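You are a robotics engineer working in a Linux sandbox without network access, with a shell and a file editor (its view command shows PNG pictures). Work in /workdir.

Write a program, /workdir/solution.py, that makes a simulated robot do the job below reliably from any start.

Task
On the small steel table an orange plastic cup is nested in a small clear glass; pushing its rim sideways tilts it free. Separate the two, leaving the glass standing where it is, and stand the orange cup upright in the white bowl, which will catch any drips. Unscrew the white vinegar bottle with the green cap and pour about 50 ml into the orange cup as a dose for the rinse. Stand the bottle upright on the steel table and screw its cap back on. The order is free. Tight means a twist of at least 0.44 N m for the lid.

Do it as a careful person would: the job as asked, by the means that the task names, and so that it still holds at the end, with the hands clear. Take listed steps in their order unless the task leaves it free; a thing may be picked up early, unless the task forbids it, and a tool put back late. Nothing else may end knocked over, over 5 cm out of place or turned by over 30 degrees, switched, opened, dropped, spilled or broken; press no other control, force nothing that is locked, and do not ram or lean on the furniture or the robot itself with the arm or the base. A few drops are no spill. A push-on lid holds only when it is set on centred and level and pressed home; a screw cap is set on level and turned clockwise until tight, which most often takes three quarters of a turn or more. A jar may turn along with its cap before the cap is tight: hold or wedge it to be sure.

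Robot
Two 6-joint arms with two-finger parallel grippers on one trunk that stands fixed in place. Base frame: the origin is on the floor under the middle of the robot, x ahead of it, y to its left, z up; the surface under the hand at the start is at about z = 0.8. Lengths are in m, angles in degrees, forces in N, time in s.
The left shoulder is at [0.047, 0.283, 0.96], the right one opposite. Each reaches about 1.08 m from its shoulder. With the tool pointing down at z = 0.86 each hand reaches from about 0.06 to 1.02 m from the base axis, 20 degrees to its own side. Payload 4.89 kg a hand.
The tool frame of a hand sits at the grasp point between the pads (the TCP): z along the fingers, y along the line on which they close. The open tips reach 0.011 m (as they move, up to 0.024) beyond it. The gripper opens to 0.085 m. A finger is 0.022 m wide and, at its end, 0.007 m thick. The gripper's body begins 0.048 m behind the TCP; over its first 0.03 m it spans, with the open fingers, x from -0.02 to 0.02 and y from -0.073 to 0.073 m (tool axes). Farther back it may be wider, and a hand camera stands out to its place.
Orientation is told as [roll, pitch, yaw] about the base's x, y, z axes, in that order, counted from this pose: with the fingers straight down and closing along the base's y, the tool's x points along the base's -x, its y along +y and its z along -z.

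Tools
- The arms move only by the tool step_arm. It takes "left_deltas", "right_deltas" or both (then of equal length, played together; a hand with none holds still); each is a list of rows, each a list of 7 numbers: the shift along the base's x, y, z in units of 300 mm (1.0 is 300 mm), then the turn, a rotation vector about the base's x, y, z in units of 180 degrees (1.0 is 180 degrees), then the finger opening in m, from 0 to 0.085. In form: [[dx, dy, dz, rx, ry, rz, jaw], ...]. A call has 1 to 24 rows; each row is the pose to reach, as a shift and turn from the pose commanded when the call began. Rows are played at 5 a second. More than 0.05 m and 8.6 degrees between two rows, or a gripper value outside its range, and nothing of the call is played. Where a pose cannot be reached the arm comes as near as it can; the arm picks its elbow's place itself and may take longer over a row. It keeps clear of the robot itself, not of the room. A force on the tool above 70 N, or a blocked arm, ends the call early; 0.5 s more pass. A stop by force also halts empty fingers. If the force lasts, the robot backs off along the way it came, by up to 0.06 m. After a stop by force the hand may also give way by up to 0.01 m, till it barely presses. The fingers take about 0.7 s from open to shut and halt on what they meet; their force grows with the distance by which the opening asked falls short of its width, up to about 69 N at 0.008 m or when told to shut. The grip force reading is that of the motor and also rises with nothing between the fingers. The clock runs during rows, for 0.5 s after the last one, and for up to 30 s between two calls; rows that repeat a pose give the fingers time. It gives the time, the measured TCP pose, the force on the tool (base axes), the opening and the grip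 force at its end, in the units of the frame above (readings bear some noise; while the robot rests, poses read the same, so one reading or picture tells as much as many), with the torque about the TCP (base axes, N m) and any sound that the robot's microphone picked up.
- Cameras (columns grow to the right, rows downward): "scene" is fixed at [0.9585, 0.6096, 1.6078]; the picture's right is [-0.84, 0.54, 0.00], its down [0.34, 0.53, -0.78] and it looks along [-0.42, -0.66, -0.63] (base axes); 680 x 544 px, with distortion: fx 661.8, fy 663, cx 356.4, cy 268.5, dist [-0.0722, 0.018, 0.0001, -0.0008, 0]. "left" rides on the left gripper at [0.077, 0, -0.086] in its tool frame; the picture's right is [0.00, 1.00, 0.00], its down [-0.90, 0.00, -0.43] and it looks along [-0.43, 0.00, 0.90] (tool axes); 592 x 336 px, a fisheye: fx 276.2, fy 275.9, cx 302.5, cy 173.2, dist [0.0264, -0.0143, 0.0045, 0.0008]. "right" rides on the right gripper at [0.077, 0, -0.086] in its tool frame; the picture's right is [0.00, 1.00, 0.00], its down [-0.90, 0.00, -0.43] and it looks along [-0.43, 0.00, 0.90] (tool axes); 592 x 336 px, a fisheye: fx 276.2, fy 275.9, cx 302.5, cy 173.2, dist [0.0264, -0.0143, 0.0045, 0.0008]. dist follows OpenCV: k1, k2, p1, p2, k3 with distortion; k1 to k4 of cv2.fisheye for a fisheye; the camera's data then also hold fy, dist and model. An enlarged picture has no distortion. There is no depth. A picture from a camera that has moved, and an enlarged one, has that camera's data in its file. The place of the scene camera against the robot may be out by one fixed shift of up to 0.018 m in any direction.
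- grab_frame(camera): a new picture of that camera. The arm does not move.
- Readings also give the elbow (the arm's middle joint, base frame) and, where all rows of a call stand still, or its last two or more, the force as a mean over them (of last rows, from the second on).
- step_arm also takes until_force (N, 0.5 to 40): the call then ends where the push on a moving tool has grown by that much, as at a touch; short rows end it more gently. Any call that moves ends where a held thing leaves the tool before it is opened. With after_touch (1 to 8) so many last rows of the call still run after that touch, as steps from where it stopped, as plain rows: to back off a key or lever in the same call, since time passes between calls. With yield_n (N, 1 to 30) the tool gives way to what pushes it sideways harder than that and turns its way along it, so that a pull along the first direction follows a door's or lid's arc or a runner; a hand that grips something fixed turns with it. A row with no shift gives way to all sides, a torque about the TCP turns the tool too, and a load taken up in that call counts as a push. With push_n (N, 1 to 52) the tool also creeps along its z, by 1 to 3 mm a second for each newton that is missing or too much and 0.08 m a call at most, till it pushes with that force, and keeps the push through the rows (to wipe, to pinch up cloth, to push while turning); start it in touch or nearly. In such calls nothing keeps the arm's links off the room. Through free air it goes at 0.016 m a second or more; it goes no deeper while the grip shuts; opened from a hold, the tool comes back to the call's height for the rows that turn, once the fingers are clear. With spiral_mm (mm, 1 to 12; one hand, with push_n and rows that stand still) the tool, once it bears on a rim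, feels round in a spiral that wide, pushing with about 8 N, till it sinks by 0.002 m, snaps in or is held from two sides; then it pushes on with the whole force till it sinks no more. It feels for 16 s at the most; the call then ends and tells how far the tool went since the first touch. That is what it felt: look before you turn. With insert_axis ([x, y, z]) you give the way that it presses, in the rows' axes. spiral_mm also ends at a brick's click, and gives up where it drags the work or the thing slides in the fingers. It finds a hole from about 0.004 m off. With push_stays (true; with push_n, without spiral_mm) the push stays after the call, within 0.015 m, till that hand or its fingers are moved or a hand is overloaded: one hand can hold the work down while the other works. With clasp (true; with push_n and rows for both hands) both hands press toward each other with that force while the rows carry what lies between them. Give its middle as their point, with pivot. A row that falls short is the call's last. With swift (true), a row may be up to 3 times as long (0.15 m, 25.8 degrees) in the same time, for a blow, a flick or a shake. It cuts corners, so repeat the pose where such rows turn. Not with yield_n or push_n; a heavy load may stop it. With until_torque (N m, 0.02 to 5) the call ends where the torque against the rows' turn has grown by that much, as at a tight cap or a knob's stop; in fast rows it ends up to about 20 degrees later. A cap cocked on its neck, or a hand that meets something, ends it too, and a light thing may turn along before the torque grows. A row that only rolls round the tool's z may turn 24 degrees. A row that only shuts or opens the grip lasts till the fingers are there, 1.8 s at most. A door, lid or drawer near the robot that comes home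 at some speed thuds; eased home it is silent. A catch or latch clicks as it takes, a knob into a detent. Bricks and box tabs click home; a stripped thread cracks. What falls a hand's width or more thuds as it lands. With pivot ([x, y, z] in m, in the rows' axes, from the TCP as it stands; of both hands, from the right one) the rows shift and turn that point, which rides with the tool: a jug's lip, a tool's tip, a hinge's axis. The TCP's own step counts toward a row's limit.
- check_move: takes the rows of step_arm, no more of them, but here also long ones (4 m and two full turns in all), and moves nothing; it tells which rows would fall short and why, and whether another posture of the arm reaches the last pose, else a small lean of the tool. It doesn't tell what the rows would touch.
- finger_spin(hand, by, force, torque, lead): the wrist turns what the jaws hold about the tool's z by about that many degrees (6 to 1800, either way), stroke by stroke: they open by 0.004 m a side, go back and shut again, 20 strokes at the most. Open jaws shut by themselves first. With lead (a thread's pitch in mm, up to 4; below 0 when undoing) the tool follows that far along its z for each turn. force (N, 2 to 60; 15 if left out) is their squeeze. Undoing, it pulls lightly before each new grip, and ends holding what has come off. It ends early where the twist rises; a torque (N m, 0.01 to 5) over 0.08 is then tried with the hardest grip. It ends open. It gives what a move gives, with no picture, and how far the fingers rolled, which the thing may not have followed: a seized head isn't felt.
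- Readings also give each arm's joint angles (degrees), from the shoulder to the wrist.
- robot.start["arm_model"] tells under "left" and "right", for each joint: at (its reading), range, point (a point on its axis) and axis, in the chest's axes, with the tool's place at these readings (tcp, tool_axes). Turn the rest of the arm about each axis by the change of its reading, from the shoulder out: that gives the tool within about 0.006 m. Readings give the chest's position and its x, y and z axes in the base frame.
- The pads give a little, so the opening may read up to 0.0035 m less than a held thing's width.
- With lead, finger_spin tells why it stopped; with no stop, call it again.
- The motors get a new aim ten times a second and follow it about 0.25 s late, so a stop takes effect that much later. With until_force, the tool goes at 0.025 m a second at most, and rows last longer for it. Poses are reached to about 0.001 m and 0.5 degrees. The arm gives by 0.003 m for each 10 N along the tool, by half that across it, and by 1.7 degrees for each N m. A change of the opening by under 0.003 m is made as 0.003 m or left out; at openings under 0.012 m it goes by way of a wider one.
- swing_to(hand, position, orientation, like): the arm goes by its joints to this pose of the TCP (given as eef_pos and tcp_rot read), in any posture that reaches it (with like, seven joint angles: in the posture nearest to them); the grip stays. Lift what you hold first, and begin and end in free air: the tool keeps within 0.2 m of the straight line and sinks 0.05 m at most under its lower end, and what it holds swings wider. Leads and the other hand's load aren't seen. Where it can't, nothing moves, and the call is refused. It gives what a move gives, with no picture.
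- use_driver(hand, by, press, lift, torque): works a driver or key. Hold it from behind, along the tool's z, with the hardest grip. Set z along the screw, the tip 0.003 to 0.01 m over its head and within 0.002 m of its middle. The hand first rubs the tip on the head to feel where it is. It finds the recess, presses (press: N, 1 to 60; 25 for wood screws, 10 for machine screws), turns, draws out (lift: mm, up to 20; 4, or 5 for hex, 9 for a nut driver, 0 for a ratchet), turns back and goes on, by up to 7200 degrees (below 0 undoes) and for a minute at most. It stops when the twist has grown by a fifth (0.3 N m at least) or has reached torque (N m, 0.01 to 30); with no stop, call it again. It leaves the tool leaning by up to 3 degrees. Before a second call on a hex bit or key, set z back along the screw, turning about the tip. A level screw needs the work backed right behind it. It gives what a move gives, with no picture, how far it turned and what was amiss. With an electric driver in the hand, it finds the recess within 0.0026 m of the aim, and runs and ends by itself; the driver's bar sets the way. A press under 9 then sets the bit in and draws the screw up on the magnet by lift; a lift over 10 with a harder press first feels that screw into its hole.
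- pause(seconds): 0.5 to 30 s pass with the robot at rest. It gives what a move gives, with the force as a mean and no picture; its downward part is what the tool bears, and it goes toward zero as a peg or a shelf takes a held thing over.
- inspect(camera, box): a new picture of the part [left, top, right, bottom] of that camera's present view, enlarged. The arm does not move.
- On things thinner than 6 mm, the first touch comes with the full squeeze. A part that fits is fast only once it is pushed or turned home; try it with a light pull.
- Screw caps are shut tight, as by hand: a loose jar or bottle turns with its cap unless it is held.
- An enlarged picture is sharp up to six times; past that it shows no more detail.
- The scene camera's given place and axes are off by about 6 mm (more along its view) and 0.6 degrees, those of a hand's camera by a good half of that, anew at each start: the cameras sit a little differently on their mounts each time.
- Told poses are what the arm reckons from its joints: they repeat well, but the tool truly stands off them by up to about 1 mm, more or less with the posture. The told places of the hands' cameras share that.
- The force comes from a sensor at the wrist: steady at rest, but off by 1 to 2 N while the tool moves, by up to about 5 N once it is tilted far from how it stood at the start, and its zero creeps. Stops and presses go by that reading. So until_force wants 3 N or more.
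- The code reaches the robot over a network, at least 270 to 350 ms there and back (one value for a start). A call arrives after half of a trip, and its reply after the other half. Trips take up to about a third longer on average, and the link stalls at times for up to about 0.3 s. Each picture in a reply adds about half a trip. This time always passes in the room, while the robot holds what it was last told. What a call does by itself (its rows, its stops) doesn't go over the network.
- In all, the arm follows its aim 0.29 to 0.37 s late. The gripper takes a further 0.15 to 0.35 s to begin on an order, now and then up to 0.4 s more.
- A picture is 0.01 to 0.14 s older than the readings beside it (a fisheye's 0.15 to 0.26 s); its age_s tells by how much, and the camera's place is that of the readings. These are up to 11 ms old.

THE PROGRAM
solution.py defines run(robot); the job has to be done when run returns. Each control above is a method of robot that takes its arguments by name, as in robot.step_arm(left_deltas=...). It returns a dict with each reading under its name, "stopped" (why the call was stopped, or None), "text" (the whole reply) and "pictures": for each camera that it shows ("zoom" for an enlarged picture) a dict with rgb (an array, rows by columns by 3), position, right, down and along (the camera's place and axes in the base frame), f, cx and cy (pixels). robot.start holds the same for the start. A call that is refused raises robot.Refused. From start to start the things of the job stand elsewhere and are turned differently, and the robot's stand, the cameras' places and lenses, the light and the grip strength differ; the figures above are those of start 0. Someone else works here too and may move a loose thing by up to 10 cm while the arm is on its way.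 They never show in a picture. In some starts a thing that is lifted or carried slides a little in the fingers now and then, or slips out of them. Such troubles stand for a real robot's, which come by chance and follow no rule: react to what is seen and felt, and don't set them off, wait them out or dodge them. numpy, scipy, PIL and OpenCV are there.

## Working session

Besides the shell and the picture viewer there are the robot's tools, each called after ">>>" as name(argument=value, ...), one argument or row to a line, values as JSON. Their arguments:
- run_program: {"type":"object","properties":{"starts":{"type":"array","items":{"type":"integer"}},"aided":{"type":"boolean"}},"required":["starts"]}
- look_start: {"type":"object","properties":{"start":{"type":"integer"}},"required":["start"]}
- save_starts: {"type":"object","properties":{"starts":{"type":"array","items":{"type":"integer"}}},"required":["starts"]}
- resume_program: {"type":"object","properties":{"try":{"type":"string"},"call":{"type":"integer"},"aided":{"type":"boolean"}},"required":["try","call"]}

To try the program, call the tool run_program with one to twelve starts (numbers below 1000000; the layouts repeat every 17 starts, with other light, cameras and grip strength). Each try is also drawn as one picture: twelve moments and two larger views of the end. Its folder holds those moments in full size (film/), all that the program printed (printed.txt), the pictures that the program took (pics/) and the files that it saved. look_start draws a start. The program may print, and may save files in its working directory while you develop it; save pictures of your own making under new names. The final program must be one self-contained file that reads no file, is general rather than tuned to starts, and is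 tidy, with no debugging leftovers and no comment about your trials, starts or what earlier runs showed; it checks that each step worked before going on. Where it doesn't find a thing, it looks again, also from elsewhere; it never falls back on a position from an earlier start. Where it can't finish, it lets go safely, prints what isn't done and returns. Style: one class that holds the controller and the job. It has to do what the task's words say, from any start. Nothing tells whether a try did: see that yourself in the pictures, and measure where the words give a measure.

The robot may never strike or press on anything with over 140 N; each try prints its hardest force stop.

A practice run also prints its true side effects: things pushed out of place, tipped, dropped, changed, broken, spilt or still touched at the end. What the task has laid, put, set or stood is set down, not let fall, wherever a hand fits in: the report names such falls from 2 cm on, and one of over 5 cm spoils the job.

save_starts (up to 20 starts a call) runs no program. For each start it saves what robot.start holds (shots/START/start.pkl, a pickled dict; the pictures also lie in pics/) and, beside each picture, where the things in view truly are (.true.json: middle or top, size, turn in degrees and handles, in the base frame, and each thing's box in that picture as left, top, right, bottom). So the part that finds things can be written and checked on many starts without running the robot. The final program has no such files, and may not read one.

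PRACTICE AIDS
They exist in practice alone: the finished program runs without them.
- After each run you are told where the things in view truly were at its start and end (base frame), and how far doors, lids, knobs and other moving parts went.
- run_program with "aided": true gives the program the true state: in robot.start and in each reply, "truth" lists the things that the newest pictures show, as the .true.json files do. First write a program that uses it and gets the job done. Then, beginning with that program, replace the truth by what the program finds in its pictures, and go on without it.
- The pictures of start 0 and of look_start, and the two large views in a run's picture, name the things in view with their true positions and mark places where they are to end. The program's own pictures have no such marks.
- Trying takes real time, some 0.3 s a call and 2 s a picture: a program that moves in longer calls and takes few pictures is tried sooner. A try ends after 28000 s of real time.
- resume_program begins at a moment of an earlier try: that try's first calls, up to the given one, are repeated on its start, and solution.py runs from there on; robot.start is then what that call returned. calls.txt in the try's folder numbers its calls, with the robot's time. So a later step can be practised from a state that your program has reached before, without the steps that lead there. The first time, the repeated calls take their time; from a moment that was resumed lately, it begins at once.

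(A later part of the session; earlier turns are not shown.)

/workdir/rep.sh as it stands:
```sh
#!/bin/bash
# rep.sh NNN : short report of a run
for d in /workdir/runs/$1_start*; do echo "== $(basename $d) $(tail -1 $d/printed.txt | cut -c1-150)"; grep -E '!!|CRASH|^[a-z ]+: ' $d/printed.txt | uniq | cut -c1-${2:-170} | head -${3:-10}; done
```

>>> run_program(
  starts=[106,20,109,110,111,112,113,114,115,116,117,118],
  aided=true,
)

```text
start 106: the program ran to its end; ended at 419 s after 235 calls; force stops 0; side effects: none; picture: runs/021_start106/film.png
truly, at the start (base frame, m): dosing cup middle [0.656, 0.07, 0.843], turned 90.0 degrees; breakfast bowl middle [0.453, -0.075, 0.827], turned 96.0 degrees; cleaning vinegar bottle middle [0.281, 0.167, 0.904], turned -79.0 degrees; ware table top [0.6, 0.08, 0.8], turned 90.0 degrees; stud press lever middle [0.599, -0.33, 1.089], turned to -0.0 degrees (shut 0.0, open 19.0); press ram middle [0.64, -0.33, 0.991], slid to -0.0 (shut 0.0, open 0.042); lid middle [0.281, 0.167, 1.0], turned -79.0 degrees; apron strap middle [0.498, -0.325, 0.862], its own corners [[0.536, -0.459, 0.861], [0.544, -0.199, 0.861], [0.473, -0.193, 0.861], [0.464, -0.451, 0.862]], 100% lying open; small glass middle [0.656, 0.07, 0.825], turned 90.0 degrees; lid middle [0.89, -0.22, 1.11], turned -100.0 degrees
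truly, at the end (base frame, m): dosing cup middle [0.453, -0.075, 0.839], turned 76.0 degrees; breakfast bowl middle [0.453, -0.075, 0.827], turned 96.0 degrees; cleaning vinegar bottle middle [0.456, 0.121, 0.904], turned -84.0 degrees; ware table top [0.6, 0.08, 0.8], turned 90.0 degrees; stud press lever middle [0.599, -0.33, 1.089], turned to -0.0 degrees (shut 0.0, open 19.0); lid middle [0.456, 0.121, 1.0], turned -57.0 degrees; press ram middle [0.64, -0.33, 0.991], slid to -0.0 (shut 0.0, open 0.042); apron strap middle [0.498, -0.325, 0.862], its own corners [[0.536, -0.459, 0.861], [0.544, -0.199, 0.861], [0.473, -0.193, 0.861], [0.464, -0.451, 0.862]], 100% lying open
truly, parts that move: stud press lever turns from 0 (shut) to 19 (open) degrees: -0 at the start, -0 to -0 on the way, -0 at the end; press ram slides from 0 (shut) to 42 (open) mm: -0 at the start, -0 to -0 on the way, -0 at the end
 r1708]    stop: stopped in row 17 (right hand): the force on the tool changed by as much as was asked; the commanded | heard: None
[225 368 r1713] tighten
[228 400 r1813]    stop: the twist at the wrist rose to the torque asked for | heard: None
[228 400 r1813]     finger_spin {'time': 399.7, 'fingers rolled': 250.0, 'strokes': 4} [0.4544, 0.1211, 1.0124] 0.0519 [0.455, 0.121, 1.001] | rolled 250.0
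[230 402 r1826]    see bottle right 0.02 [0.4549 0.1207 1.    ] sc 1.00 dz -0.3 err [-1.1 -0.3]
[230 402 r1826] let_go right
[231 407 r1840] let_go left
                                                                                                                                                                                                                                                                                                                                                                                                                                                                                                                                                                                                                                                                                                                                                                                                                                                                                                                                                                                                                                                                                                                                                                                                                                                                                                                                                                                                                                                                                                                                                                                                                                                                                                                                                                                                                                                                                                                                                                            |
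END [] poured 53.8 t 419 calls 235 cpu 14

start 20: the program ran to its end; ended at 475 s after 248 calls; force stops 0; side effects: none; picture: runs/021_start20/film.png
truly, at the start (base frame, m): dosing cup middle [0.79, -0.08, 0.843], turned 90.0 degrees; breakfast bowl middle [0.569, 0.072, 0.827], turned 179.0 degrees; cleaning vinegar bottle middle [0.438, 0.035, 0.904], turned -138.0 degrees; ware table top [0.65, -0.02, 0.8], turned 90.0 degrees; stud press lever middle [0.649, -0.43, 1.089], turned to -0.0 degrees (shut 0.0, open 19.0); lid middle [0.438, 0.035, 1.0], turned -138.0 degrees; press ram middle [0.69, -0.43, 0.991], slid to -0.0 (shut 0.0, open 0.042); apron strap middle [0.548, -0.425, 0.862], its own corners [[0.586, -0.559, 0.861], [0.594, -0.299, 0.861], [0.523, -0.293, 0.861], [0.514, -0.551, 0.862]], 100% lying open; lid middle [0.94, -0.32, 1.11], turned -100.0 degrees
truly, at the end (base frame, m): dosing cup middle [0.567, 0.073, 0.839], turned 105.0 degrees; breakfast bowl middle [0.569, 0.072, 0.827], turned 179.0 degrees; cleaning vinegar bottle middle [0.438, 0.035, 0.904], turned -144.0 degrees; ware table top [0.65, -0.02, 0.8], turned 90.0 degrees; stud press lever middle [0.649, -0.43, 1.089], turned to -0.0 degrees (shut 0.0, open 19.0); lid middle [0.438, 0.035, 1.001], turned -111.0 degrees
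truly, parts that move: stud press lever turns from 0 (shut) to 19 (open) degrees: -0 at the start, -0 to -0 on the way, -0 at the end; press ram slides from 0 (shut) to 42 (open) mm: -0 at the start, -0 to -0 on the way, -0 at the end
d in row 18 (right hand): the force on the tool changed by as much as was asked; the commanded | heard: None
[237 423 r1181] tighten
[240 455 r1256]    stop: the twist at the wrist rose to the torque asked for | heard: None
[240 455 r1256]     finger_spin {'time': 454.8, 'fingers rolled': 252.0, 'strokes': 4} [0.4396, 0.0346, 1.0126] 0.0519 [0.439, 0.034, 1.001] | rolled 252.0
[242 458 r1267]    see bottle right 0.02 [0.4392 0.0339 1.    ] sc 0.99 dz -0.7 err [ 1.2 -1.1]
[242 458 r1267] let_go right
[243 462 r1276] let_go left
Not done: pour the dose
                                                                                                                                                                                                                                                                                                                                                                                                                                                                                                                                                                                                                                                                                                                                                                                                                                                                                                                                                                                                                                                                                                                                                                                                                                                                                                                                                                                                                                                                                                                                                                                                                                                                       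                                                                                                                                                                                                                                                                                                     |
END [] poured 0.0 t 475 calls 248 cpu 14

start 109: the program ran to its end; ended at 396 s after 218 calls; force stops 0; side effects: none; picture: runs/021_start109/film.png
truly, at the start (base frame, m): dosing cup middle [0.74, -0.045, 0.843], turned 90.0 degrees; breakfast bowl middle [0.669, 0.105, 0.827], turned 104.0 degrees; cleaning vinegar bottle middle [0.496, -0.111, 0.904], turned -32.0 degrees; ware table top [0.6, 0.03, 0.8], turned 90.0 degrees; stud press lever middle [0.599, -0.38, 1.089], turned to -0.0 degrees (shut 0.0, open 19.0); lid middle [0.496, -0.111, 1.0], turned -32.0 degrees; press ram middle [0.64, -0.38, 0.991], slid to -0.0 (shut 0.0, open 0.042); apron strap middle [0.498, -0.375, 0.862], its own corners [[0.536, -0.509, 0.861], [0.544, -0.249, 0.861], [0.473, -0.243, 0.861], [0.464, -0.501, 0.862]], 100% lying open; lid middle [0.89, -0.27, 1.11], turned -100.0 degrees; softener bottle middle [0.89, -0.27, 0.989], turned -100.0 degrees; small glass middle [0.74, -0.045, 0.825], turned 90.0 degrees
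truly, at the end (base frame, m): dosing cup middle [0.669, 0.106, 0.839], turned 116.0 degrees; breakfast bowl middle [0.669, 0.105, 0.827], turned 104.0 degrees; cleaning vinegar bottle middle [0.493, -0.108, 0.904], turned -45.0 degrees; ware table top [0.6, 0.03, 0.8], turned 90.0 degrees; stud press lever middle [0.599, -0.38, 1.089], turned to -0.0 degrees (shut 0.0, open 19.0); lid middle [0.493, -0.108, 1.0], turned 22.0 degrees; press ram middle [0.64, -0.38, 0.991], slid to -0.0 (shut 0.0, open 0.042); apron strap middle [0.498, -0.375, 0.862], its own corners [[0.536, -0.509, 0.861], [0.544, -0.249, 0.861], [0.473, -0.243, 0.861], [0.464, -0.501, 0.862]], 100% lying open
truly, parts that move: stud press lever turns from 0 (shut) to 19 (open) degrees: -0 at the start, -0 to -0 on the way, -0 at the end; press ram slides from 0 (shut) to 42 (open) mm: -0 at the start, -0 to -0 on the way, -0 at the end
1662]    stop: stopped in row 19 (right hand): the force on the tool changed by as much as was asked; the commanded | heard: None
[207 343 r1668] tighten
[210 376 r1749]    stop: the twist at the wrist rose to the torque asked for | heard: None
[210 376 r1749]     finger_spin {'time': 375.5, 'fingers rolled': 272.0, 'strokes': 4} [0.4919, -0.1074, 1.0129] 0.052 [0.493, -0.108, 1.0] | rolled 272.0
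[212 378 r1760]    see bottle right 0.02 [ 0.4912 -0.1066  1.    ] sc 0.98 dz -1.4 err [-1.8  1.4]
[212 378 r1760] let_go right
[213 382 r1769] let_go left
                                                                                                                                                                                                                                                                                                                                                                                                                                                                                                                                                                                                                                                                                                                                                                                                                                                                                                                                                                                                                                                                                                                                                                                                                                                                                                                                                                                                                                                                                                                                                                                                                                                                                                                                                                                                                                                                                                                                                                            |
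END [] poured 50.4 t 396 calls 218 cpu 11

start 110: the program ran to its end; ended at 545 s after 266 calls; force stops 0; side effects: none; picture: runs/021_start110/film.png
truly, at the start (base frame, m): dosing cup middle [0.754, -0.03, 0.843], turned 90.0 degrees; breakfast bowl middle [0.579, -0.105, 0.827], turned -84.0 degrees; cleaning vinegar bottle middle [0.435, -0.047, 0.904], turned 77.0 degrees; ware table top [0.65, -0.02, 0.8], turned 90.0 degrees; stud press lever middle [0.649, -0.43, 1.089], turned to -0.0 degrees (shut 0.0, open 19.0); lid middle [0.435, -0.047, 1.0], turned 77.0 degrees; press ram middle [0.69, -0.43, 0.991], slid to -0.0 (shut 0.0, open 0.042); apron strap middle [0.548, -0.425, 0.862], its own corners [[0.586, -0.559, 0.861], [0.594, -0.299, 0.861], [0.523, -0.293, 0.861], [0.514, -0.551, 0.862]], 100% lying open
truly, at the end (base frame, m): dosing cup middle [0.578, -0.105, 0.839], turned 78.0 degrees; breakfast bowl middle [0.579, -0.105, 0.827], turned -84.0 degrees; cleaning vinegar bottle middle [0.44, -0.043, 0.904], turned 85.0 degrees; ware table top [0.65, -0.02, 0.8], turned 90.0 degrees; lid middle [0.44, -0.043, 1.001], turned 133.0 degrees; stud press lever middle [0.649, -0.43, 1.089], turned to -0.0 degrees (shut 0.0, open 19.0)
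truly, parts that move: stud press lever turns from 0 (shut) to 19 (open) degrees: -0 at the start, -0 to -0 on the way, -0 at the end; press ram slides from 0 (shut) to 42 (open) mm: -0 at the start, -0 to -0 on the way, -0 at the end
anded pose is now the measured one'} [0.441, -0.0435, 1.0157] 0.0347 [0.441, -0.043, 1.004] | rolled None
[256 493 r1411] tighten
[259 526 r1492]    stop: the twist at the wrist rose to the torque asked for | heard: None
[259 526 r1492]     finger_spin {'time': 526.0, 'fingers rolled': 263.0, 'strokes': 4} [0.4415, -0.044, 1.0133] 0.0515 [0.441, -0.043, 1.001] | rolled 263.0
[261 529 r1500]    see bottle right 0.02 [ 0.4416 -0.0447  1.    ] sc 0.99 dz 0.8 err [ 0.6 -1.7]
[261 529 r1500] let_go right
[262 533 r1510] let_go left
Not done: pour the dose
                                                                                                                                                                                                                                                                                                                                                                                                                                                                                                                                                                                                                                                                                                                                                                                                                                                                                                                                                                                                                                                                                                                                                                                                                                                                                                                                                                                                                                                                                                                                                                                                                                                                       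                                                                                                                                                                                                                                                                                                     |
END [] poured 0.0 t 544 calls 266 cpu 13

start 111: the program ran to its end; ended at 409 s after 225 calls; force stops 0; side effects: none; picture: runs/021_start111/film.png
truly, at the start (base frame, m): dosing cup middle [0.761, -0.03, 0.843], turned 90.0 degrees; breakfast bowl middle [0.422, 0.065, 0.827], turned -104.0 degrees; cleaning vinegar bottle middle [0.533, -0.152, 0.904], turned -77.0 degrees; ware table top [0.65, -0.02, 0.8], turned 90.0 degrees; lid middle [0.533, -0.152, 1.0], turned -77.0 degrees; stud press lever middle [0.649, -0.43, 1.089], turned to -0.0 degrees (shut 0.0, open 19.0); press ram middle [0.69, -0.43, 0.991], slid to -0.0 (shut 0.0, open 0.042); apron strap middle [0.548, -0.425, 0.862], its own corners [[0.586, -0.559, 0.861], [0.594, -0.299, 0.861], [0.523, -0.293, 0.861], [0.514, -0.551, 0.862]], 100% lying open
truly, at the end (base frame, m): dosing cup middle [0.423, 0.065, 0.839], turned 105.0 degrees; breakfast bowl middle [0.422, 0.065, 0.827], turned -104.0 degrees; cleaning vinegar bottle middle [0.529, -0.15, 0.904], turned -85.0 degrees; ware table top [0.65, -0.02, 0.8], turned 90.0 degrees; lid middle [0.529, -0.15, 1.001], turned 12.0 degrees; stud press lever middle [0.649, -0.43, 1.089], turned to -0.0 degrees (shut 0.0, open 19.0)
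truly, parts that move: stud press lever turns from 0 (shut) to 19 (open) degrees: -0 at the start, -0 to -0 on the way, -0 at the end; press ram slides from 0 (shut) to 42 (open) mm: -0 at the start, -0 to -0 on the way, -0 at the end
1720]    stop: stopped in row 17 (right hand): the force on the tool changed by as much as was asked; the commanded | heard: None
[214 355 r1724] tighten
[217 388 r1806]    stop: the twist at the wrist rose to the torque asked for | heard: None
[217 388 r1806]     finger_spin {'time': 387.8, 'fingers rolled': 256.0, 'strokes': 4} [0.5291, -0.1502, 1.0134] 0.0528 [0.529, -0.15, 1.001] | rolled 256.0
[219 390 r1819]    see bottle right 0.02 [ 0.5298 -0.1496  1.    ] sc 0.98 dz -1.7 err [0.8 0.4]
[219 390 r1819] let_go right
[220 394 r1831] let_go left
                                                                                                                                                                                                                                                                                                                                                                                                                                                                                                                                                                                                                                                                                                                                                                                                                                                                                                                                                                                                                                                                                                                                                                                                                                                                                                                                                                                                                                                                                                                                                                                                                                                                        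                                                                                                                                                                                                                                                                                                    |
END [] poured 50.4 t 408 calls 225 cpu 12

start 112: the program ran to its end; ended at 479 s after 267 calls; force stops 0; side effects: none; picture: runs/021_start112/film.png
truly, at the start (base frame, m): dosing cup middle [0.79, 0.151, 0.843], turned 90.0 degrees; breakfast bowl middle [0.624, 0.015, 0.827], turned 91.0 degrees; cleaning vinegar bottle middle [0.473, 0.13, 0.904], turned -40.0 degrees; ware table top [0.65, 0.03, 0.8], turned 90.0 degrees; lid middle [0.473, 0.13, 1.0], turned -40.0 degrees; stud press lever middle [0.649, -0.38, 1.089], turned to -0.0 degrees (shut 0.0, open 19.0); press ram middle [0.69, -0.38, 0.991], slid to -0.0 (shut 0.0, open 0.042); apron strap middle [0.548, -0.375, 0.862], its own corners [[0.586, -0.509, 0.861], [0.594, -0.249, 0.861], [0.523, -0.243, 0.861], [0.514, -0.501, 0.862]], 100% lying open
truly, at the end (base frame, m): dosing cup middle [0.622, 0.014, 0.839], turned 72.0 degrees; breakfast bowl middle [0.624, 0.015, 0.827], turned 91.0 degrees; cleaning vinegar bottle middle [0.474, 0.134, 0.904], turned -55.0 degrees; ware table top [0.65, 0.03, 0.8], turned 90.0 degrees; lid middle [0.474, 0.134, 1.001], turned 16.0 degrees; stud press lever middle [0.649, -0.38, 1.089], turned to -0.0 degrees (shut 0.0, open 19.0); press ram middle [0.69, -0.38, 0.991], slid to -0.0 (shut 0.0, open 0.042)
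truly, parts that move: stud press lever turns from 0 (shut) to 19 (open) degrees: -0 at the start, -0 to -0 on the way, -0 at the end; press ram slides from 0 (shut) to 42 (open) mm: -0 at the start, -0 to -0 on the way, -0 at the end
held from two sides; the commanded pose is now the measured one'} [0.4736, 0.1329, 1.0172] 0.0352 [0.475, 0.134, 1.004] | rolled None
[257 427 r1812] tighten
[260 460 r1895]    stop: the twist at the wrist rose to the torque asked for | heard: None
[260 460 r1895]     finger_spin {'time': 459.9, 'fingers rolled': 271.0, 'strokes': 4} [0.4751, 0.1339, 1.0124] 0.052 [0.475, 0.134, 1.001] | rolled 271.0
[262 463 r1910]    see bottle right 0.02 [0.474  0.1333 1.    ] sc 0.99 dz 0.6 err [ 0.  -0.7]
[262 463 r1910] let_go right
[263 468 r1927] let_go left
                                                                                                                                                                                                                                                                                                                                                                                                                                                                                                                                                                                                                                                                                                                                                                                                                                                                                                                                                                                                                                                                                                                                                                                                                                                                                                                                                                                                                                                                                                                                                                                                                                                                        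                                                                                                                                                                                                                                                                                                    |
END [] poured 48.4 t 479 calls 267 cpu 13

start 113: the program ran to its end; ended at 379 s after 212 calls; force stops 0; side effects: none; picture: runs/021_start113/film.png
truly, at the start (base frame, m): dosing cup middle [0.78, -0.03, 0.843], turned 90.0 degrees; breakfast bowl middle [0.414, 0.079, 0.827], turned -57.0 degrees; cleaning vinegar bottle middle [0.583, 0.119, 0.904], turned -120.0 degrees; ware table top [0.6, -0.02, 0.8], turned 90.0 degrees; lid middle [0.583, 0.119, 1.0], turned -120.0 degrees; stud press lever middle [0.599, -0.43, 1.089], turned to -0.0 degrees (shut 0.0, open 19.0); press ram middle [0.64, -0.43, 0.991], slid to -0.0 (shut 0.0, open 0.042)
truly, at the end (base frame, m): dosing cup middle [0.417, 0.076, 0.839], turned 118.0 degrees; breakfast bowl middle [0.414, 0.079, 0.827], turned -57.0 degrees; cleaning vinegar bottle middle [0.582, 0.116, 0.904], turned -115.0 degrees; ware table top [0.6, -0.02, 0.8], turned 90.0 degrees; stud press lever middle [0.599, -0.43, 1.089], turned to -0.0 degrees (shut 0.0, open 19.0); lid middle [0.582, 0.116, 1.001], turned -59.0 degrees; press ram middle [0.64, -0.43, 0.991], slid to -0.0 (shut 0.0, open 0.042); apron strap middle [0.498, -0.425, 0.862], its own corners [[0.536, -0.559, 0.861], [0.544, -0.299, 0.861], [0.473, -0.293, 0.861], [0.464, -0.551, 0.862]], 100% lying open
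truly, parts that move: stud press lever turns from 0 (shut) to 19 (open) degrees: -0 at the start, -0 to -0 on the way, -0 at the end; press ram slides from 0 (shut) to 42 (open) mm: -0 at the start, -0 to -0 on the way, -0 at the end
6 r1656]    stop: stopped in row 17 (right hand): the force on the tool changed by as much as was asked; the commanded | heard: None
[202 328 r1660] tighten
[205 360 r1744]    stop: the twist at the wrist rose to the torque asked for | heard: None
[205 360 r1744]     finger_spin {'time': 360.2, 'fingers rolled': 259.0, 'strokes': 4} [0.5825, 0.1168, 1.0129] 0.0519 [0.583, 0.117, 1.001] | rolled 259.0
[207 363 r1758]    see bottle right 0.02 [0.5825 0.1156 1.    ] sc 1.00 dz 0.2 err [-0.5 -1.4]
[207 363 r1758] let_go right
[208 368 r1774] let_go left
                                                                                                                                                                                                                                                                                                                                                                                                                                                                                                                                                                                                                                                                                                                                                                                                                                                                                                                                                                                                                                                                                                                                                                                                                                                                                                                                                                                                                                                                                                                                                                                                                                                                        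                                                                                                                                                                                                                                                                                                    |
END [] poured 54.8 t 379 calls 212 cpu 12

start 114: the program ran to its end; ended at 381 s after 207 calls; force stops 0; side effects: none; picture: runs/021_start114/film.png
truly, at the start (base frame, m): dosing cup middle [0.79, 0.064, 0.843], turned 90.0 degrees; breakfast bowl middle [0.487, 0.04, 0.827], turned 97.0 degrees; cleaning vinegar bottle middle [0.49, 0.187, 0.904], turned -87.0 degrees; ware table top [0.65, 0.03, 0.8], turned 90.0 degrees; lid middle [0.49, 0.187, 1.0], turned -87.0 degrees; stud press lever middle [0.649, -0.38, 1.089], turned to -0.0 degrees (shut 0.0, open 19.0); press ram middle [0.69, -0.38, 0.991], slid to -0.0 (shut 0.0, open 0.042); apron strap middle [0.548, -0.375, 0.862], its own corners [[0.586, -0.509, 0.861], [0.594, -0.249, 0.861], [0.523, -0.243, 0.861], [0.514, -0.501, 0.862]], 100% lying open
truly, at the end (base frame, m): dosing cup middle [0.487, 0.04, 0.839], turned 75.0 degrees; breakfast bowl middle [0.487, 0.04, 0.827], turned 97.0 degrees; cleaning vinegar bottle middle [0.49, 0.187, 0.904], turned -85.0 degrees; ware table top [0.65, 0.03, 0.8], turned 90.0 degrees; lid middle [0.49, 0.187, 1.001], turned -53.0 degrees; stud press lever middle [0.649, -0.38, 1.089], turned to -0.0 degrees (shut 0.0, open 19.0); press ram middle [0.69, -0.38, 0.991], slid to -0.0 (shut 0.0, open 0.042)
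truly, parts that move: stud press lever turns from 0 (shut) to 19 (open) degrees: -0 at the start, -0 to -0 on the way, -0 at the end; press ram slides from 0 (shut) to 42 (open) mm: -0 at the start, -0 to -0 on the way, -0 at the end
328 r1472]    stop: stopped in row 17 (right hand): the force on the tool changed by as much as was asked; the commanded | heard: None
[197 329 r1476] tighten
[200 362 r1551]    stop: the twist at the wrist rose to the torque asked for | heard: None
[200 362 r1551]     finger_spin {'time': 362.0, 'fingers rolled': 249.0, 'strokes': 4} [0.4901, 0.187, 1.0131] 0.0515 [0.49, 0.187, 1.001] | rolled 249.0
[202 365 r1561]    see bottle right 0.02 [0.4904 0.187  1.    ] sc 0.99 dz 0.6 err [ 0.4 -0. ]
[202 365 r1561] let_go right
[203 370 r1572] let_go left
                                                                                                                                                                                                                                                                                                                                                                                                                                                                                                                                                                                                                                                                                                                                                                                                                                                                                                                                                                                                                                                                                                                                                                                                                                                                                                                                                                                                                                                                                                                                                                                                                                                                        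                                                                                                                                                                                                                                                                                                    |
END [] poured 49.4 t 381 calls 207 cpu 11

start 115: the program ran to its end; ended at 387 s after 212 calls; force stops 0; side effects: none; picture: runs/021_start115/film.png
truly, at the start (base frame, m): dosing cup middle [0.79, -0.065, 0.843], turned 90.0 degrees; breakfast bowl middle [0.459, -0.031, 0.827], turned 70.0 degrees; cleaning vinegar bottle middle [0.557, 0.101, 0.904], turned -83.0 degrees; ware table top [0.65, 0.03, 0.8], turned 90.0 degrees; stud press lever middle [0.649, -0.38, 1.089], turned to -0.0 degrees (shut 0.0, open 19.0); lid middle [0.557, 0.101, 1.0], turned -83.0 degrees; press ram middle [0.69, -0.38, 0.991], slid to -0.0 (shut 0.0, open 0.042); apron strap middle [0.548, -0.375, 0.862], its own corners [[0.586, -0.509, 0.861], [0.594, -0.249, 0.861], [0.523, -0.243, 0.861], [0.514, -0.501, 0.862]], 100% lying open; lid middle [0.94, -0.27, 1.11], turned -100.0 degrees; small glass middle [0.79, -0.065, 0.825], turned 90.0 degrees
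truly, at the end (base frame, m): dosing cup middle [0.458, -0.03, 0.839], turned 105.0 degrees; breakfast bowl middle [0.459, -0.031, 0.827], turned 70.0 degrees; cleaning vinegar bottle middle [0.557, 0.103, 0.904], turned -94.0 degrees; ware table top [0.65, 0.03, 0.8], turned 90.0 degrees; stud press lever middle [0.649, -0.38, 1.089], turned to -0.0 degrees (shut 0.0, open 19.0); lid middle [0.557, 0.103, 1.001], turned -61.0 degrees; press ram middle [0.69, -0.38, 0.991], slid to -0.0 (shut 0.0, open 0.042)
truly, parts that move: stud press lever turns from 0 (shut) to 19 (open) degrees: -0 at the start, -0 to -0 on the way, -0 at the end; press ram slides from 0 (shut) to 42 (open) mm: -0 at the start, -0 to -0 on the way, -0 at the end
is held from two sides; the commanded pose is now the measured one'} [0.552, 0.0997, 1.0164] 0.0352 [0.554, 0.101, 1.004] | rolled None
[202 334 r1590] tighten
[205 367 r1674]    stop: the twist at the wrist rose to the torque asked for | heard: None
[205 367 r1674]     finger_spin {'time': 367.1, 'fingers rolled': 256.0, 'strokes': 4} [0.555, 0.102, 1.0124] 0.052 [0.556, 0.102, 1.001] | rolled 256.0
[207 370 r1683]    see bottle right 0.02 [0.5554 0.102  1.    ] sc 0.98 dz 1.3 err [-1.6 -1. ]
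[207 370 r1683] let_go right
[208 375 r1694] let_go left
                                                                                                                                                                                                                                                                                                                                                                                                                                                                                                                                                                                                                                                                                                                                                                                                                                                                                                                                                                                                                                                                                                                                                                                                                                                                                                                                                                                                                                                                                                                                                                                                                                                                                                                                                                                                                                                                                                                                                                            |
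END [] poured 53.8 t 386 calls 212 cpu 12

start 116: the program ran to its end; ended at 491 s after 235 calls; force stops 0; side effects: none; picture: runs/021_start116/film.png
truly, at the start (base frame, m): dosing cup middle [0.74, 0.104, 0.843], turned 90.0 degrees; breakfast bowl middle [0.601, 0.055, 0.827], turned 54.0 degrees; cleaning vinegar bottle middle [0.448, 0.207, 0.904], turned 111.0 degrees; ware table top [0.6, 0.03, 0.8], turned 90.0 degrees; lid middle [0.448, 0.207, 1.0], turned 111.0 degrees; stud press lever middle [0.599, -0.38, 1.089], turned to -0.0 degrees (shut 0.0, open 19.0)
truly, at the end (base frame, m): dosing cup middle [0.602, 0.055, 0.839], turned 75.0 degrees; breakfast bowl middle [0.601, 0.055, 0.827], turned 54.0 degrees; cleaning vinegar bottle middle [0.452, 0.21, 0.904], turned 124.0 degrees; ware table top [0.6, 0.03, 0.8], turned 90.0 degrees; lid middle [0.452, 0.21, 1.001], turned 152.0 degrees; stud press lever middle [0.599, -0.38, 1.089], turned to -0.0 degrees (shut 0.0, open 19.0); press ram middle [0.64, -0.38, 0.991], slid to -0.0 (shut 0.0, open 0.042); apron strap middle [0.498, -0.375, 0.862], its own corners [[0.536, -0.509, 0.861], [0.544, -0.249, 0.861], [0.473, -0.243, 0.861], [0.464, -0.501, 0.862]], 100% lying open
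truly, parts that move: stud press lever turns from 0 (shut) to 19 (open) degrees: -0 at the start, -0 to -0 on the way, -0 at the end; press ram slides from 0 (shut) to 42 (open) mm: -0 at the start, -0 to -0 on the way, -0 at the end
e the first touch': [0.0001, 0.0004, 0.0]} [0.4545, 0.2099, 1.0162] 0.0356 [0.453, 0.209, 1.004] | rolled None
[225 439 r1248] tighten
[228 471 r1332]    stop: the twist at the wrist rose to the torque asked for | heard: None
[228 471 r1332]     finger_spin {'time': 471.1, 'fingers rolled': 264.0, 'strokes': 4} [0.4526, 0.2088, 1.009] 0.0516 [0.452, 0.209, 1.001] | rolled 264.0
[230 474 r1344]    see bottle right 0.02 [0.4539 0.2085 1.    ] sc 0.99 dz 1.0 err [ 1.9 -0.5]
[230 474 r1344] let_go right
[231 479 r1357] let_go left
Not done: pour the dose
                                                                                                                                                                                                                                                                                                                                                                                                                                                                                                                                                                                                                                                                                                                                                                                                                                                                                                                                                                                                                                                                                                                                                                                                                                                                                                                                                                                                                                                                                                                                                                                                                                                                       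                                                                                                                                                                                                                                                                                                     |
END [] poured 0.0 t 490 calls 235 cpu 13

start 117: the program ran to its end; ended at 537 s after 243 calls; force stops 0; side effects: none; picture: runs/021_start117/film.png
truly, at the start (base frame, m): dosing cup middle [0.79, 0.19, 0.843], turned 90.0 degrees; breakfast bowl middle [0.586, -0.022, 0.827], turned -124.0 degrees; cleaning vinegar bottle middle [0.485, 0.24, 0.904], turned -146.0 degrees; ware table top [0.65, 0.08, 0.8], turned 90.0 degrees; lid middle [0.485, 0.24, 1.0], turned -146.0 degrees; stud press lever middle [0.649, -0.33, 1.089], turned to -0.0 degrees (shut 0.0, open 19.0)
truly, at the end (base frame, m): dosing cup middle [0.586, -0.022, 0.839], turned 74.0 degrees; breakfast bowl middle [0.586, -0.022, 0.827], turned -124.0 degrees; cleaning vinegar bottle middle [0.484, 0.241, 0.904], turned -145.0 degrees; ware table top [0.65, 0.08, 0.8], turned 90.0 degrees; lid middle [0.484, 0.241, 1.0], turned -52.0 degrees; stud press lever middle [0.649, -0.33, 1.089], turned to -0.0 degrees (shut 0.0, open 19.0); press ram middle [0.69, -0.33, 0.991], slid to -0.0 (shut 0.0, open 0.042); apron strap middle [0.548, -0.325, 0.862], its own corners [[0.586, -0.459, 0.861], [0.594, -0.199, 0.861], [0.523, -0.193, 0.861], [0.514, -0.451, 0.862]], 100% lying open
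truly, parts that move: stud press lever turns from 0 (shut) to 19 (open) degrees: -0 at the start, -0 to -0 on the way, -0 at the end; press ram slides from 0 (shut) to 42 (open) mm: -0 at the start, -0 to -0 on the way, -0 at the end
pped in row 20 (right hand): the force on the tool changed by as much as was asked; the commanded | heard: None
[233 484 r1349] tighten
[236 517 r1436]    stop: the twist at the wrist rose to the torque asked for | heard: None
[236 517 r1436]     finger_spin {'time': 516.9, 'fingers rolled': 260.0, 'strokes': 4} [0.4838, 0.2406, 1.0127] 0.052 [0.484, 0.24, 1.001] | rolled 260.0
[238 520 r1448]    see bottle right 0.02 [0.4842 0.2399 1.    ] sc 0.98 dz 1.4 err [ 0.2 -1.1]
[238 520 r1448] let_go right
[239 525 r1462] let_go left
Not done: pour the dose
                                                                                                                                                                                                                                                                                                                                                                                                                                                                                                                                                                                                                                                                                                                                                                                                                                                                                                                                                                                                                                                                                                                                                                                                                                                                                                                                                                                                                                                                                                                                                                                                                                                                       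                                                                                                                                                                                                                                                                                                     |
END [] poured 0.0 t 537 calls 243 cpu 13

start 118: the program ran to its end; ended at 521 s after 268 calls; force stops 0; side effects: none; picture: runs/021_start118/film.png
truly, at the start (base frame, m): dosing cup middle [0.676, 0.02, 0.843], turned 90.0 degrees; breakfast bowl middle [0.458, -0.025, 0.827], turned 26.0 degrees; cleaning vinegar bottle middle [0.373, 0.116, 0.904], turned -76.0 degrees; ware table top [0.65, 0.03, 0.8], turned 90.0 degrees; stud press lever middle [0.649, -0.38, 1.089], turned to -0.0 degrees (shut 0.0, open 19.0); lid middle [0.373, 0.116, 1.0], turned -76.0 degrees; press ram middle [0.69, -0.38, 0.991], slid to -0.0 (shut 0.0, open 0.042); apron strap middle [0.548, -0.375, 0.862], its own corners [[0.586, -0.509, 0.861], [0.594, -0.249, 0.861], [0.523, -0.243, 0.861], [0.514, -0.501, 0.862]], 100% lying open; lid middle [0.94, -0.27, 1.11], turned -100.0 degrees; small glass middle [0.676, 0.02, 0.825], turned 90.0 degrees; breakfast cup middle [0.796, -0.046, 0.838], turned 90.0 degrees
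truly, at the end (base frame, m): dosing cup middle [0.458, -0.024, 0.839], turned 75.0 degrees; breakfast bowl middle [0.458, -0.025, 0.827], turned 26.0 degrees; cleaning vinegar bottle middle [0.37, 0.113, 0.904], turned -75.0 degrees; ware table top [0.65, 0.03, 0.8], turned 90.0 degrees; stud press lever middle [0.649, -0.38, 1.089], turned to -0.0 degrees (shut 0.0, open 19.0); lid middle [0.37, 0.113, 1.001], turned -163.0 degrees; press ram middle [0.69, -0.38, 0.991], slid to -0.0 (shut 0.0, open 0.042)
truly, parts that move: stud press lever turns from 0 (shut) to 19 (open) degrees: -0 at the start, -0 to -0 on the way, -0 at the end; press ram slides from 0 (shut) to 42 (open) mm: -0 at the start, -0 to -0 on the way, -0 at the end
pped in row 17 (right hand): the force on the tool changed by as much as was asked; the commanded | heard: None
[258 470 r1379] tighten
[261 503 r1469]    stop: the twist at the wrist rose to the torque asked for | heard: None
[261 503 r1469]     finger_spin {'time': 502.7, 'fingers rolled': 262.0, 'strokes': 4} [0.3694, 0.1128, 1.0132] 0.053 [0.369, 0.113, 1.001] | rolled 262.0
[263 505 r1480]    see bottle right 0.02 [0.3705 0.113  1.    ] sc 1.00 dz -0.3 err [1.5 0. ]
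[263 505 r1480] let_go right
[264 510 r1492] let_go left
Not done: pour the dose
                                                                                                                                                                                                                                                                                                                                                                                                                                                                                                                                                                                                                                                                                                                                                                                                                                                                                                                                                                                                                                                                                                                                                                                                                                                                                                                                                                                                                                                                                                                                                                                                                                                                                                                                                                                                                                                                                                                                                                            |
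END [] poured 0.0 t 521 calls 268 cpu 14
```

```bash
cd /workdir && ls && wc -l dev/*.py && ./rep.sh 021 | head -120
```

```text
build.sh
dev
dev_bak_019
m.png
m0.png
m1.png
m2.png
mont.py
pics
rep.sh
runs
shots
solution.py
start0
sub.py
summ.py
    75 dev/base.py
    20 dev/e1.py
    25 dev/e2.py
    22 dev/e3.py
    24 dev/e4.py
    18 dev/e5.py
    34 dev/e6.py
     9 dev/lib.py
    98 dev/mock.py
    71 dev/p0_head.py
   210 dev/p1_vision.py
   272 dev/p2_arm.py
   487 dev/p3_ctl.py
   762 dev/p4_job.py
    94 dev/p9_log.py
    12 dev/prof.py
     9 dev/replay.py
    21 dev/room.py
    15 dev/t.py
    15 dev/tc.py
    27 dev/tg.py
    10 dev/tp.py
    25 dev/tv.py
    15 dev/x_torque.py
  2370 total
== 021_start106 END [] poured 53.8 t 419 calls 235 cpu 14
== 021_start109 END [] poured 50.4 t 396 calls 218 cpu 11
== 021_start110 END [] poured 0.0 t 544 calls 266 cpu 13
[115 227 r602]  !! raised RuntimeError('the bottle has slid in the fingers')
pour: the bottle has slid in the fingers
[115 227 r602] !! recover
[120 238 r633] !! after {'bottle': ([0.516, 0.001, 0.929], 1, 120), 'cup': ([0.578, -0.105, 0.839], 0, 120), 'cap': ([0.38, -0.16, 0.811], 0, 120)}
[153 293 r802]  !! raised RuntimeError('the bottle has slid in the fingers')
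pour: the bottle has slid in the fingers
[153 293 r802] !! recover
[158 304 r832] !! after {'bottle': ([0.522, 0.008, 0.929], 0, 158), 'cup': ([0.578, -0.105, 0.839], 0, 158), 'cap': ([0.38, -0.16, 0.811], 0, 158)}
[184 353 r992]  !! raised RuntimeError('the bottle has slid in the fingers')
pour: the bottle has slid in the fingers
== 021_start111 END [] poured 50.4 t 408 calls 225 cpu 12
== 021_start112 END [] poured 48.4 t 479 calls 267 cpu 13
[83 182 r456]   !! slid bottle [-16.    0.9   0.8] tilt 0
[83 182 r456]   !! raised RuntimeError('the bottle has slid in the fingers')
[83 182 r456]  !! raised RuntimeError('the bottle has slid in the fingers')
pour: the bottle has slid in the fingers
[83 182 r456] !! recover
[86 185 r467] !! after {'bottle': ([0.472, 0.131, 0.913], 0, 86), 'cup': ([0.622, 0.014, 0.839], 0, 86), 'cap': ([0.426, -0.007, 0.811], 0, 86)}
[152 259 r781]  !! raised RuntimeError('the bottle has slid in the fingers')
pour: the bottle has slid in the fingers
[152 259 r781] !! recover
[157 269 r841] !! after {'bottle': ([0.563, 0.121, 0.929], 1, 157), 'cup': ([0.622, 0.014, 0.839], 0, 157), 'cap': ([0.426, -0.007, 0.811], 0, 157)}
== 021_start113 END [] poured 54.8 t 379 calls 212 cpu 12
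[35 68 r161]  !! slid cup [ 0.3 -1.8 -2.2] tilt 2
[173 278 r1527]  !! slid bottle [-2.5  0.1 -1.4] tilt 1
== 021_start114 END [] poured 49.4 t 381 calls 207 cpu 11
== 021_start115 END [] poured 53.8 t 386 calls 212 cpu 12
== 021_start116 END [] poured 0.0 t 490 calls 235 cpu 13
[99 201 r520]  !! raised RuntimeError('the bottle has slid in the fingers')
pour: the bottle has slid in the fingers
[99 201 r520] !! recover
[103 209 r541] !! after {'bottle': ([0.516, 0.14, 0.929], 1, 103), 'cup': ([0.602, 0.055, 0.839], 0, 103), 'cap': ([0.433, 0.067, 0.811], 0, 103)}
[134 257 r688]  !! raised RuntimeError('the bottle has slid in the fingers')
pour: the bottle has slid in the fingers
[134 257 r688] !! recover
[138 265 r713] !! after {'bottle': ([0.516, 0.141, 0.929], 0, 138), 'cup': ([0.602, 0.055, 0.839], 0, 138), 'cap': ([0.433, 0.067, 0.811], 0, 138)}
[162 307 r832]  !! raised RuntimeError('the bottle has slid in the fingers')
pour: the bottle has slid in the fingers
== 021_start117 END [] poured 0.0 t 537 calls 243 cpu 13
[101 218 r564]  !! raised RuntimeError('the bottle has slid in the fingers')
pour: the bottle has slid in the fingers
[101 218 r564] !! recover
[105 227 r590] !! after {'bottle': ([0.525, 0.085, 0.929], 1, 105), 'cup': ([0.586, -0.022, 0.839], 0, 105), 'cap': ([0.399, 0.143, 0.811], 0, 105)}
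[138 286 r762]  !! raised RuntimeError('the bottle has slid in the fingers')
pour: the bottle has slid in the fingers
[138 286 r762] !! recover
[142 295 r788] !! after {'bottle': ([0.525, 0.084, 0.928], 1, 142), 'cup': ([0.586, -0.022, 0.839], 0, 142), 'cap': ([0.399, 0.143, 0.811], 0, 142)}
[168 348 r942]  !! raised RuntimeError('the bottle has slid in the fingers')
pour: the bottle has slid in the fingers
== 021_start118 END [] poured 0.0 t 521 calls 268 cpu 14
[130 230 r614]  !! raised RuntimeError('the bottle has slid in the fingers')
pour: the bottle has slid in the fingers
[130 230 r614] !! recover
[135 241 r661] !! after {'bottle': ([0.396, 0.08, 0.929], 1, 135), 'cup': ([0.458, -0.024, 0.839], 0, 135), 'cap': ([0.578, 0.066, 0.811], 0, 135)}
[160 285 r800]  !! raised RuntimeError('the bottle has slid in the fingers')
pour: the bottle has slid in the fingers
[160 285 r800] !! recover
[165 295 r828] !! after {'bottle': ([0.395, 0.08, 0.929], 1, 165), 'cup': ([0.458, -0.024, 0.839], 0, 165), 'cap': ([0.578, 0.066, 0.811], 0, 165)}
[190 340 r962]  !! raised RuntimeError('the bottle has slid in the fingers')
pour: the bottle has slid in the fingers
== 021_start20 END [] poured 0.0 t 475 calls 248 cpu 14
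[108 200 r524]  !! raised RuntimeError('the bottle has slid in the fingers')
pour: the bottle has slid in the fingers
[108 200 r524] !! recover
[113 210 r553] !! after {'bottle': ([0.506, -0.032, 0.929], 1, 113), 'cup': ([0.567, 0.073, 0.839], 0, 113), 'cap': ([0.608, -0.091, 0.811], 0, 113)}
[144 256 r690]  !! raised RuntimeError('the bottle has slid in the fingers')
pour: the bottle has slid in the fingers
[144 256 r690] !! recover
[149 266 r716] !! after {'bottle': ([0.506, -0.032, 0.93], 1, 149), 'cup': ([0.567, 0.073, 0.839], 0, 149), 'cap': ([0.608, -0.091, 0.811], 0, 149)}
[173 307 r838]  !! raised RuntimeError('the bottle has slid in the fingers')
pour: the bottle has slid in the fingers
```

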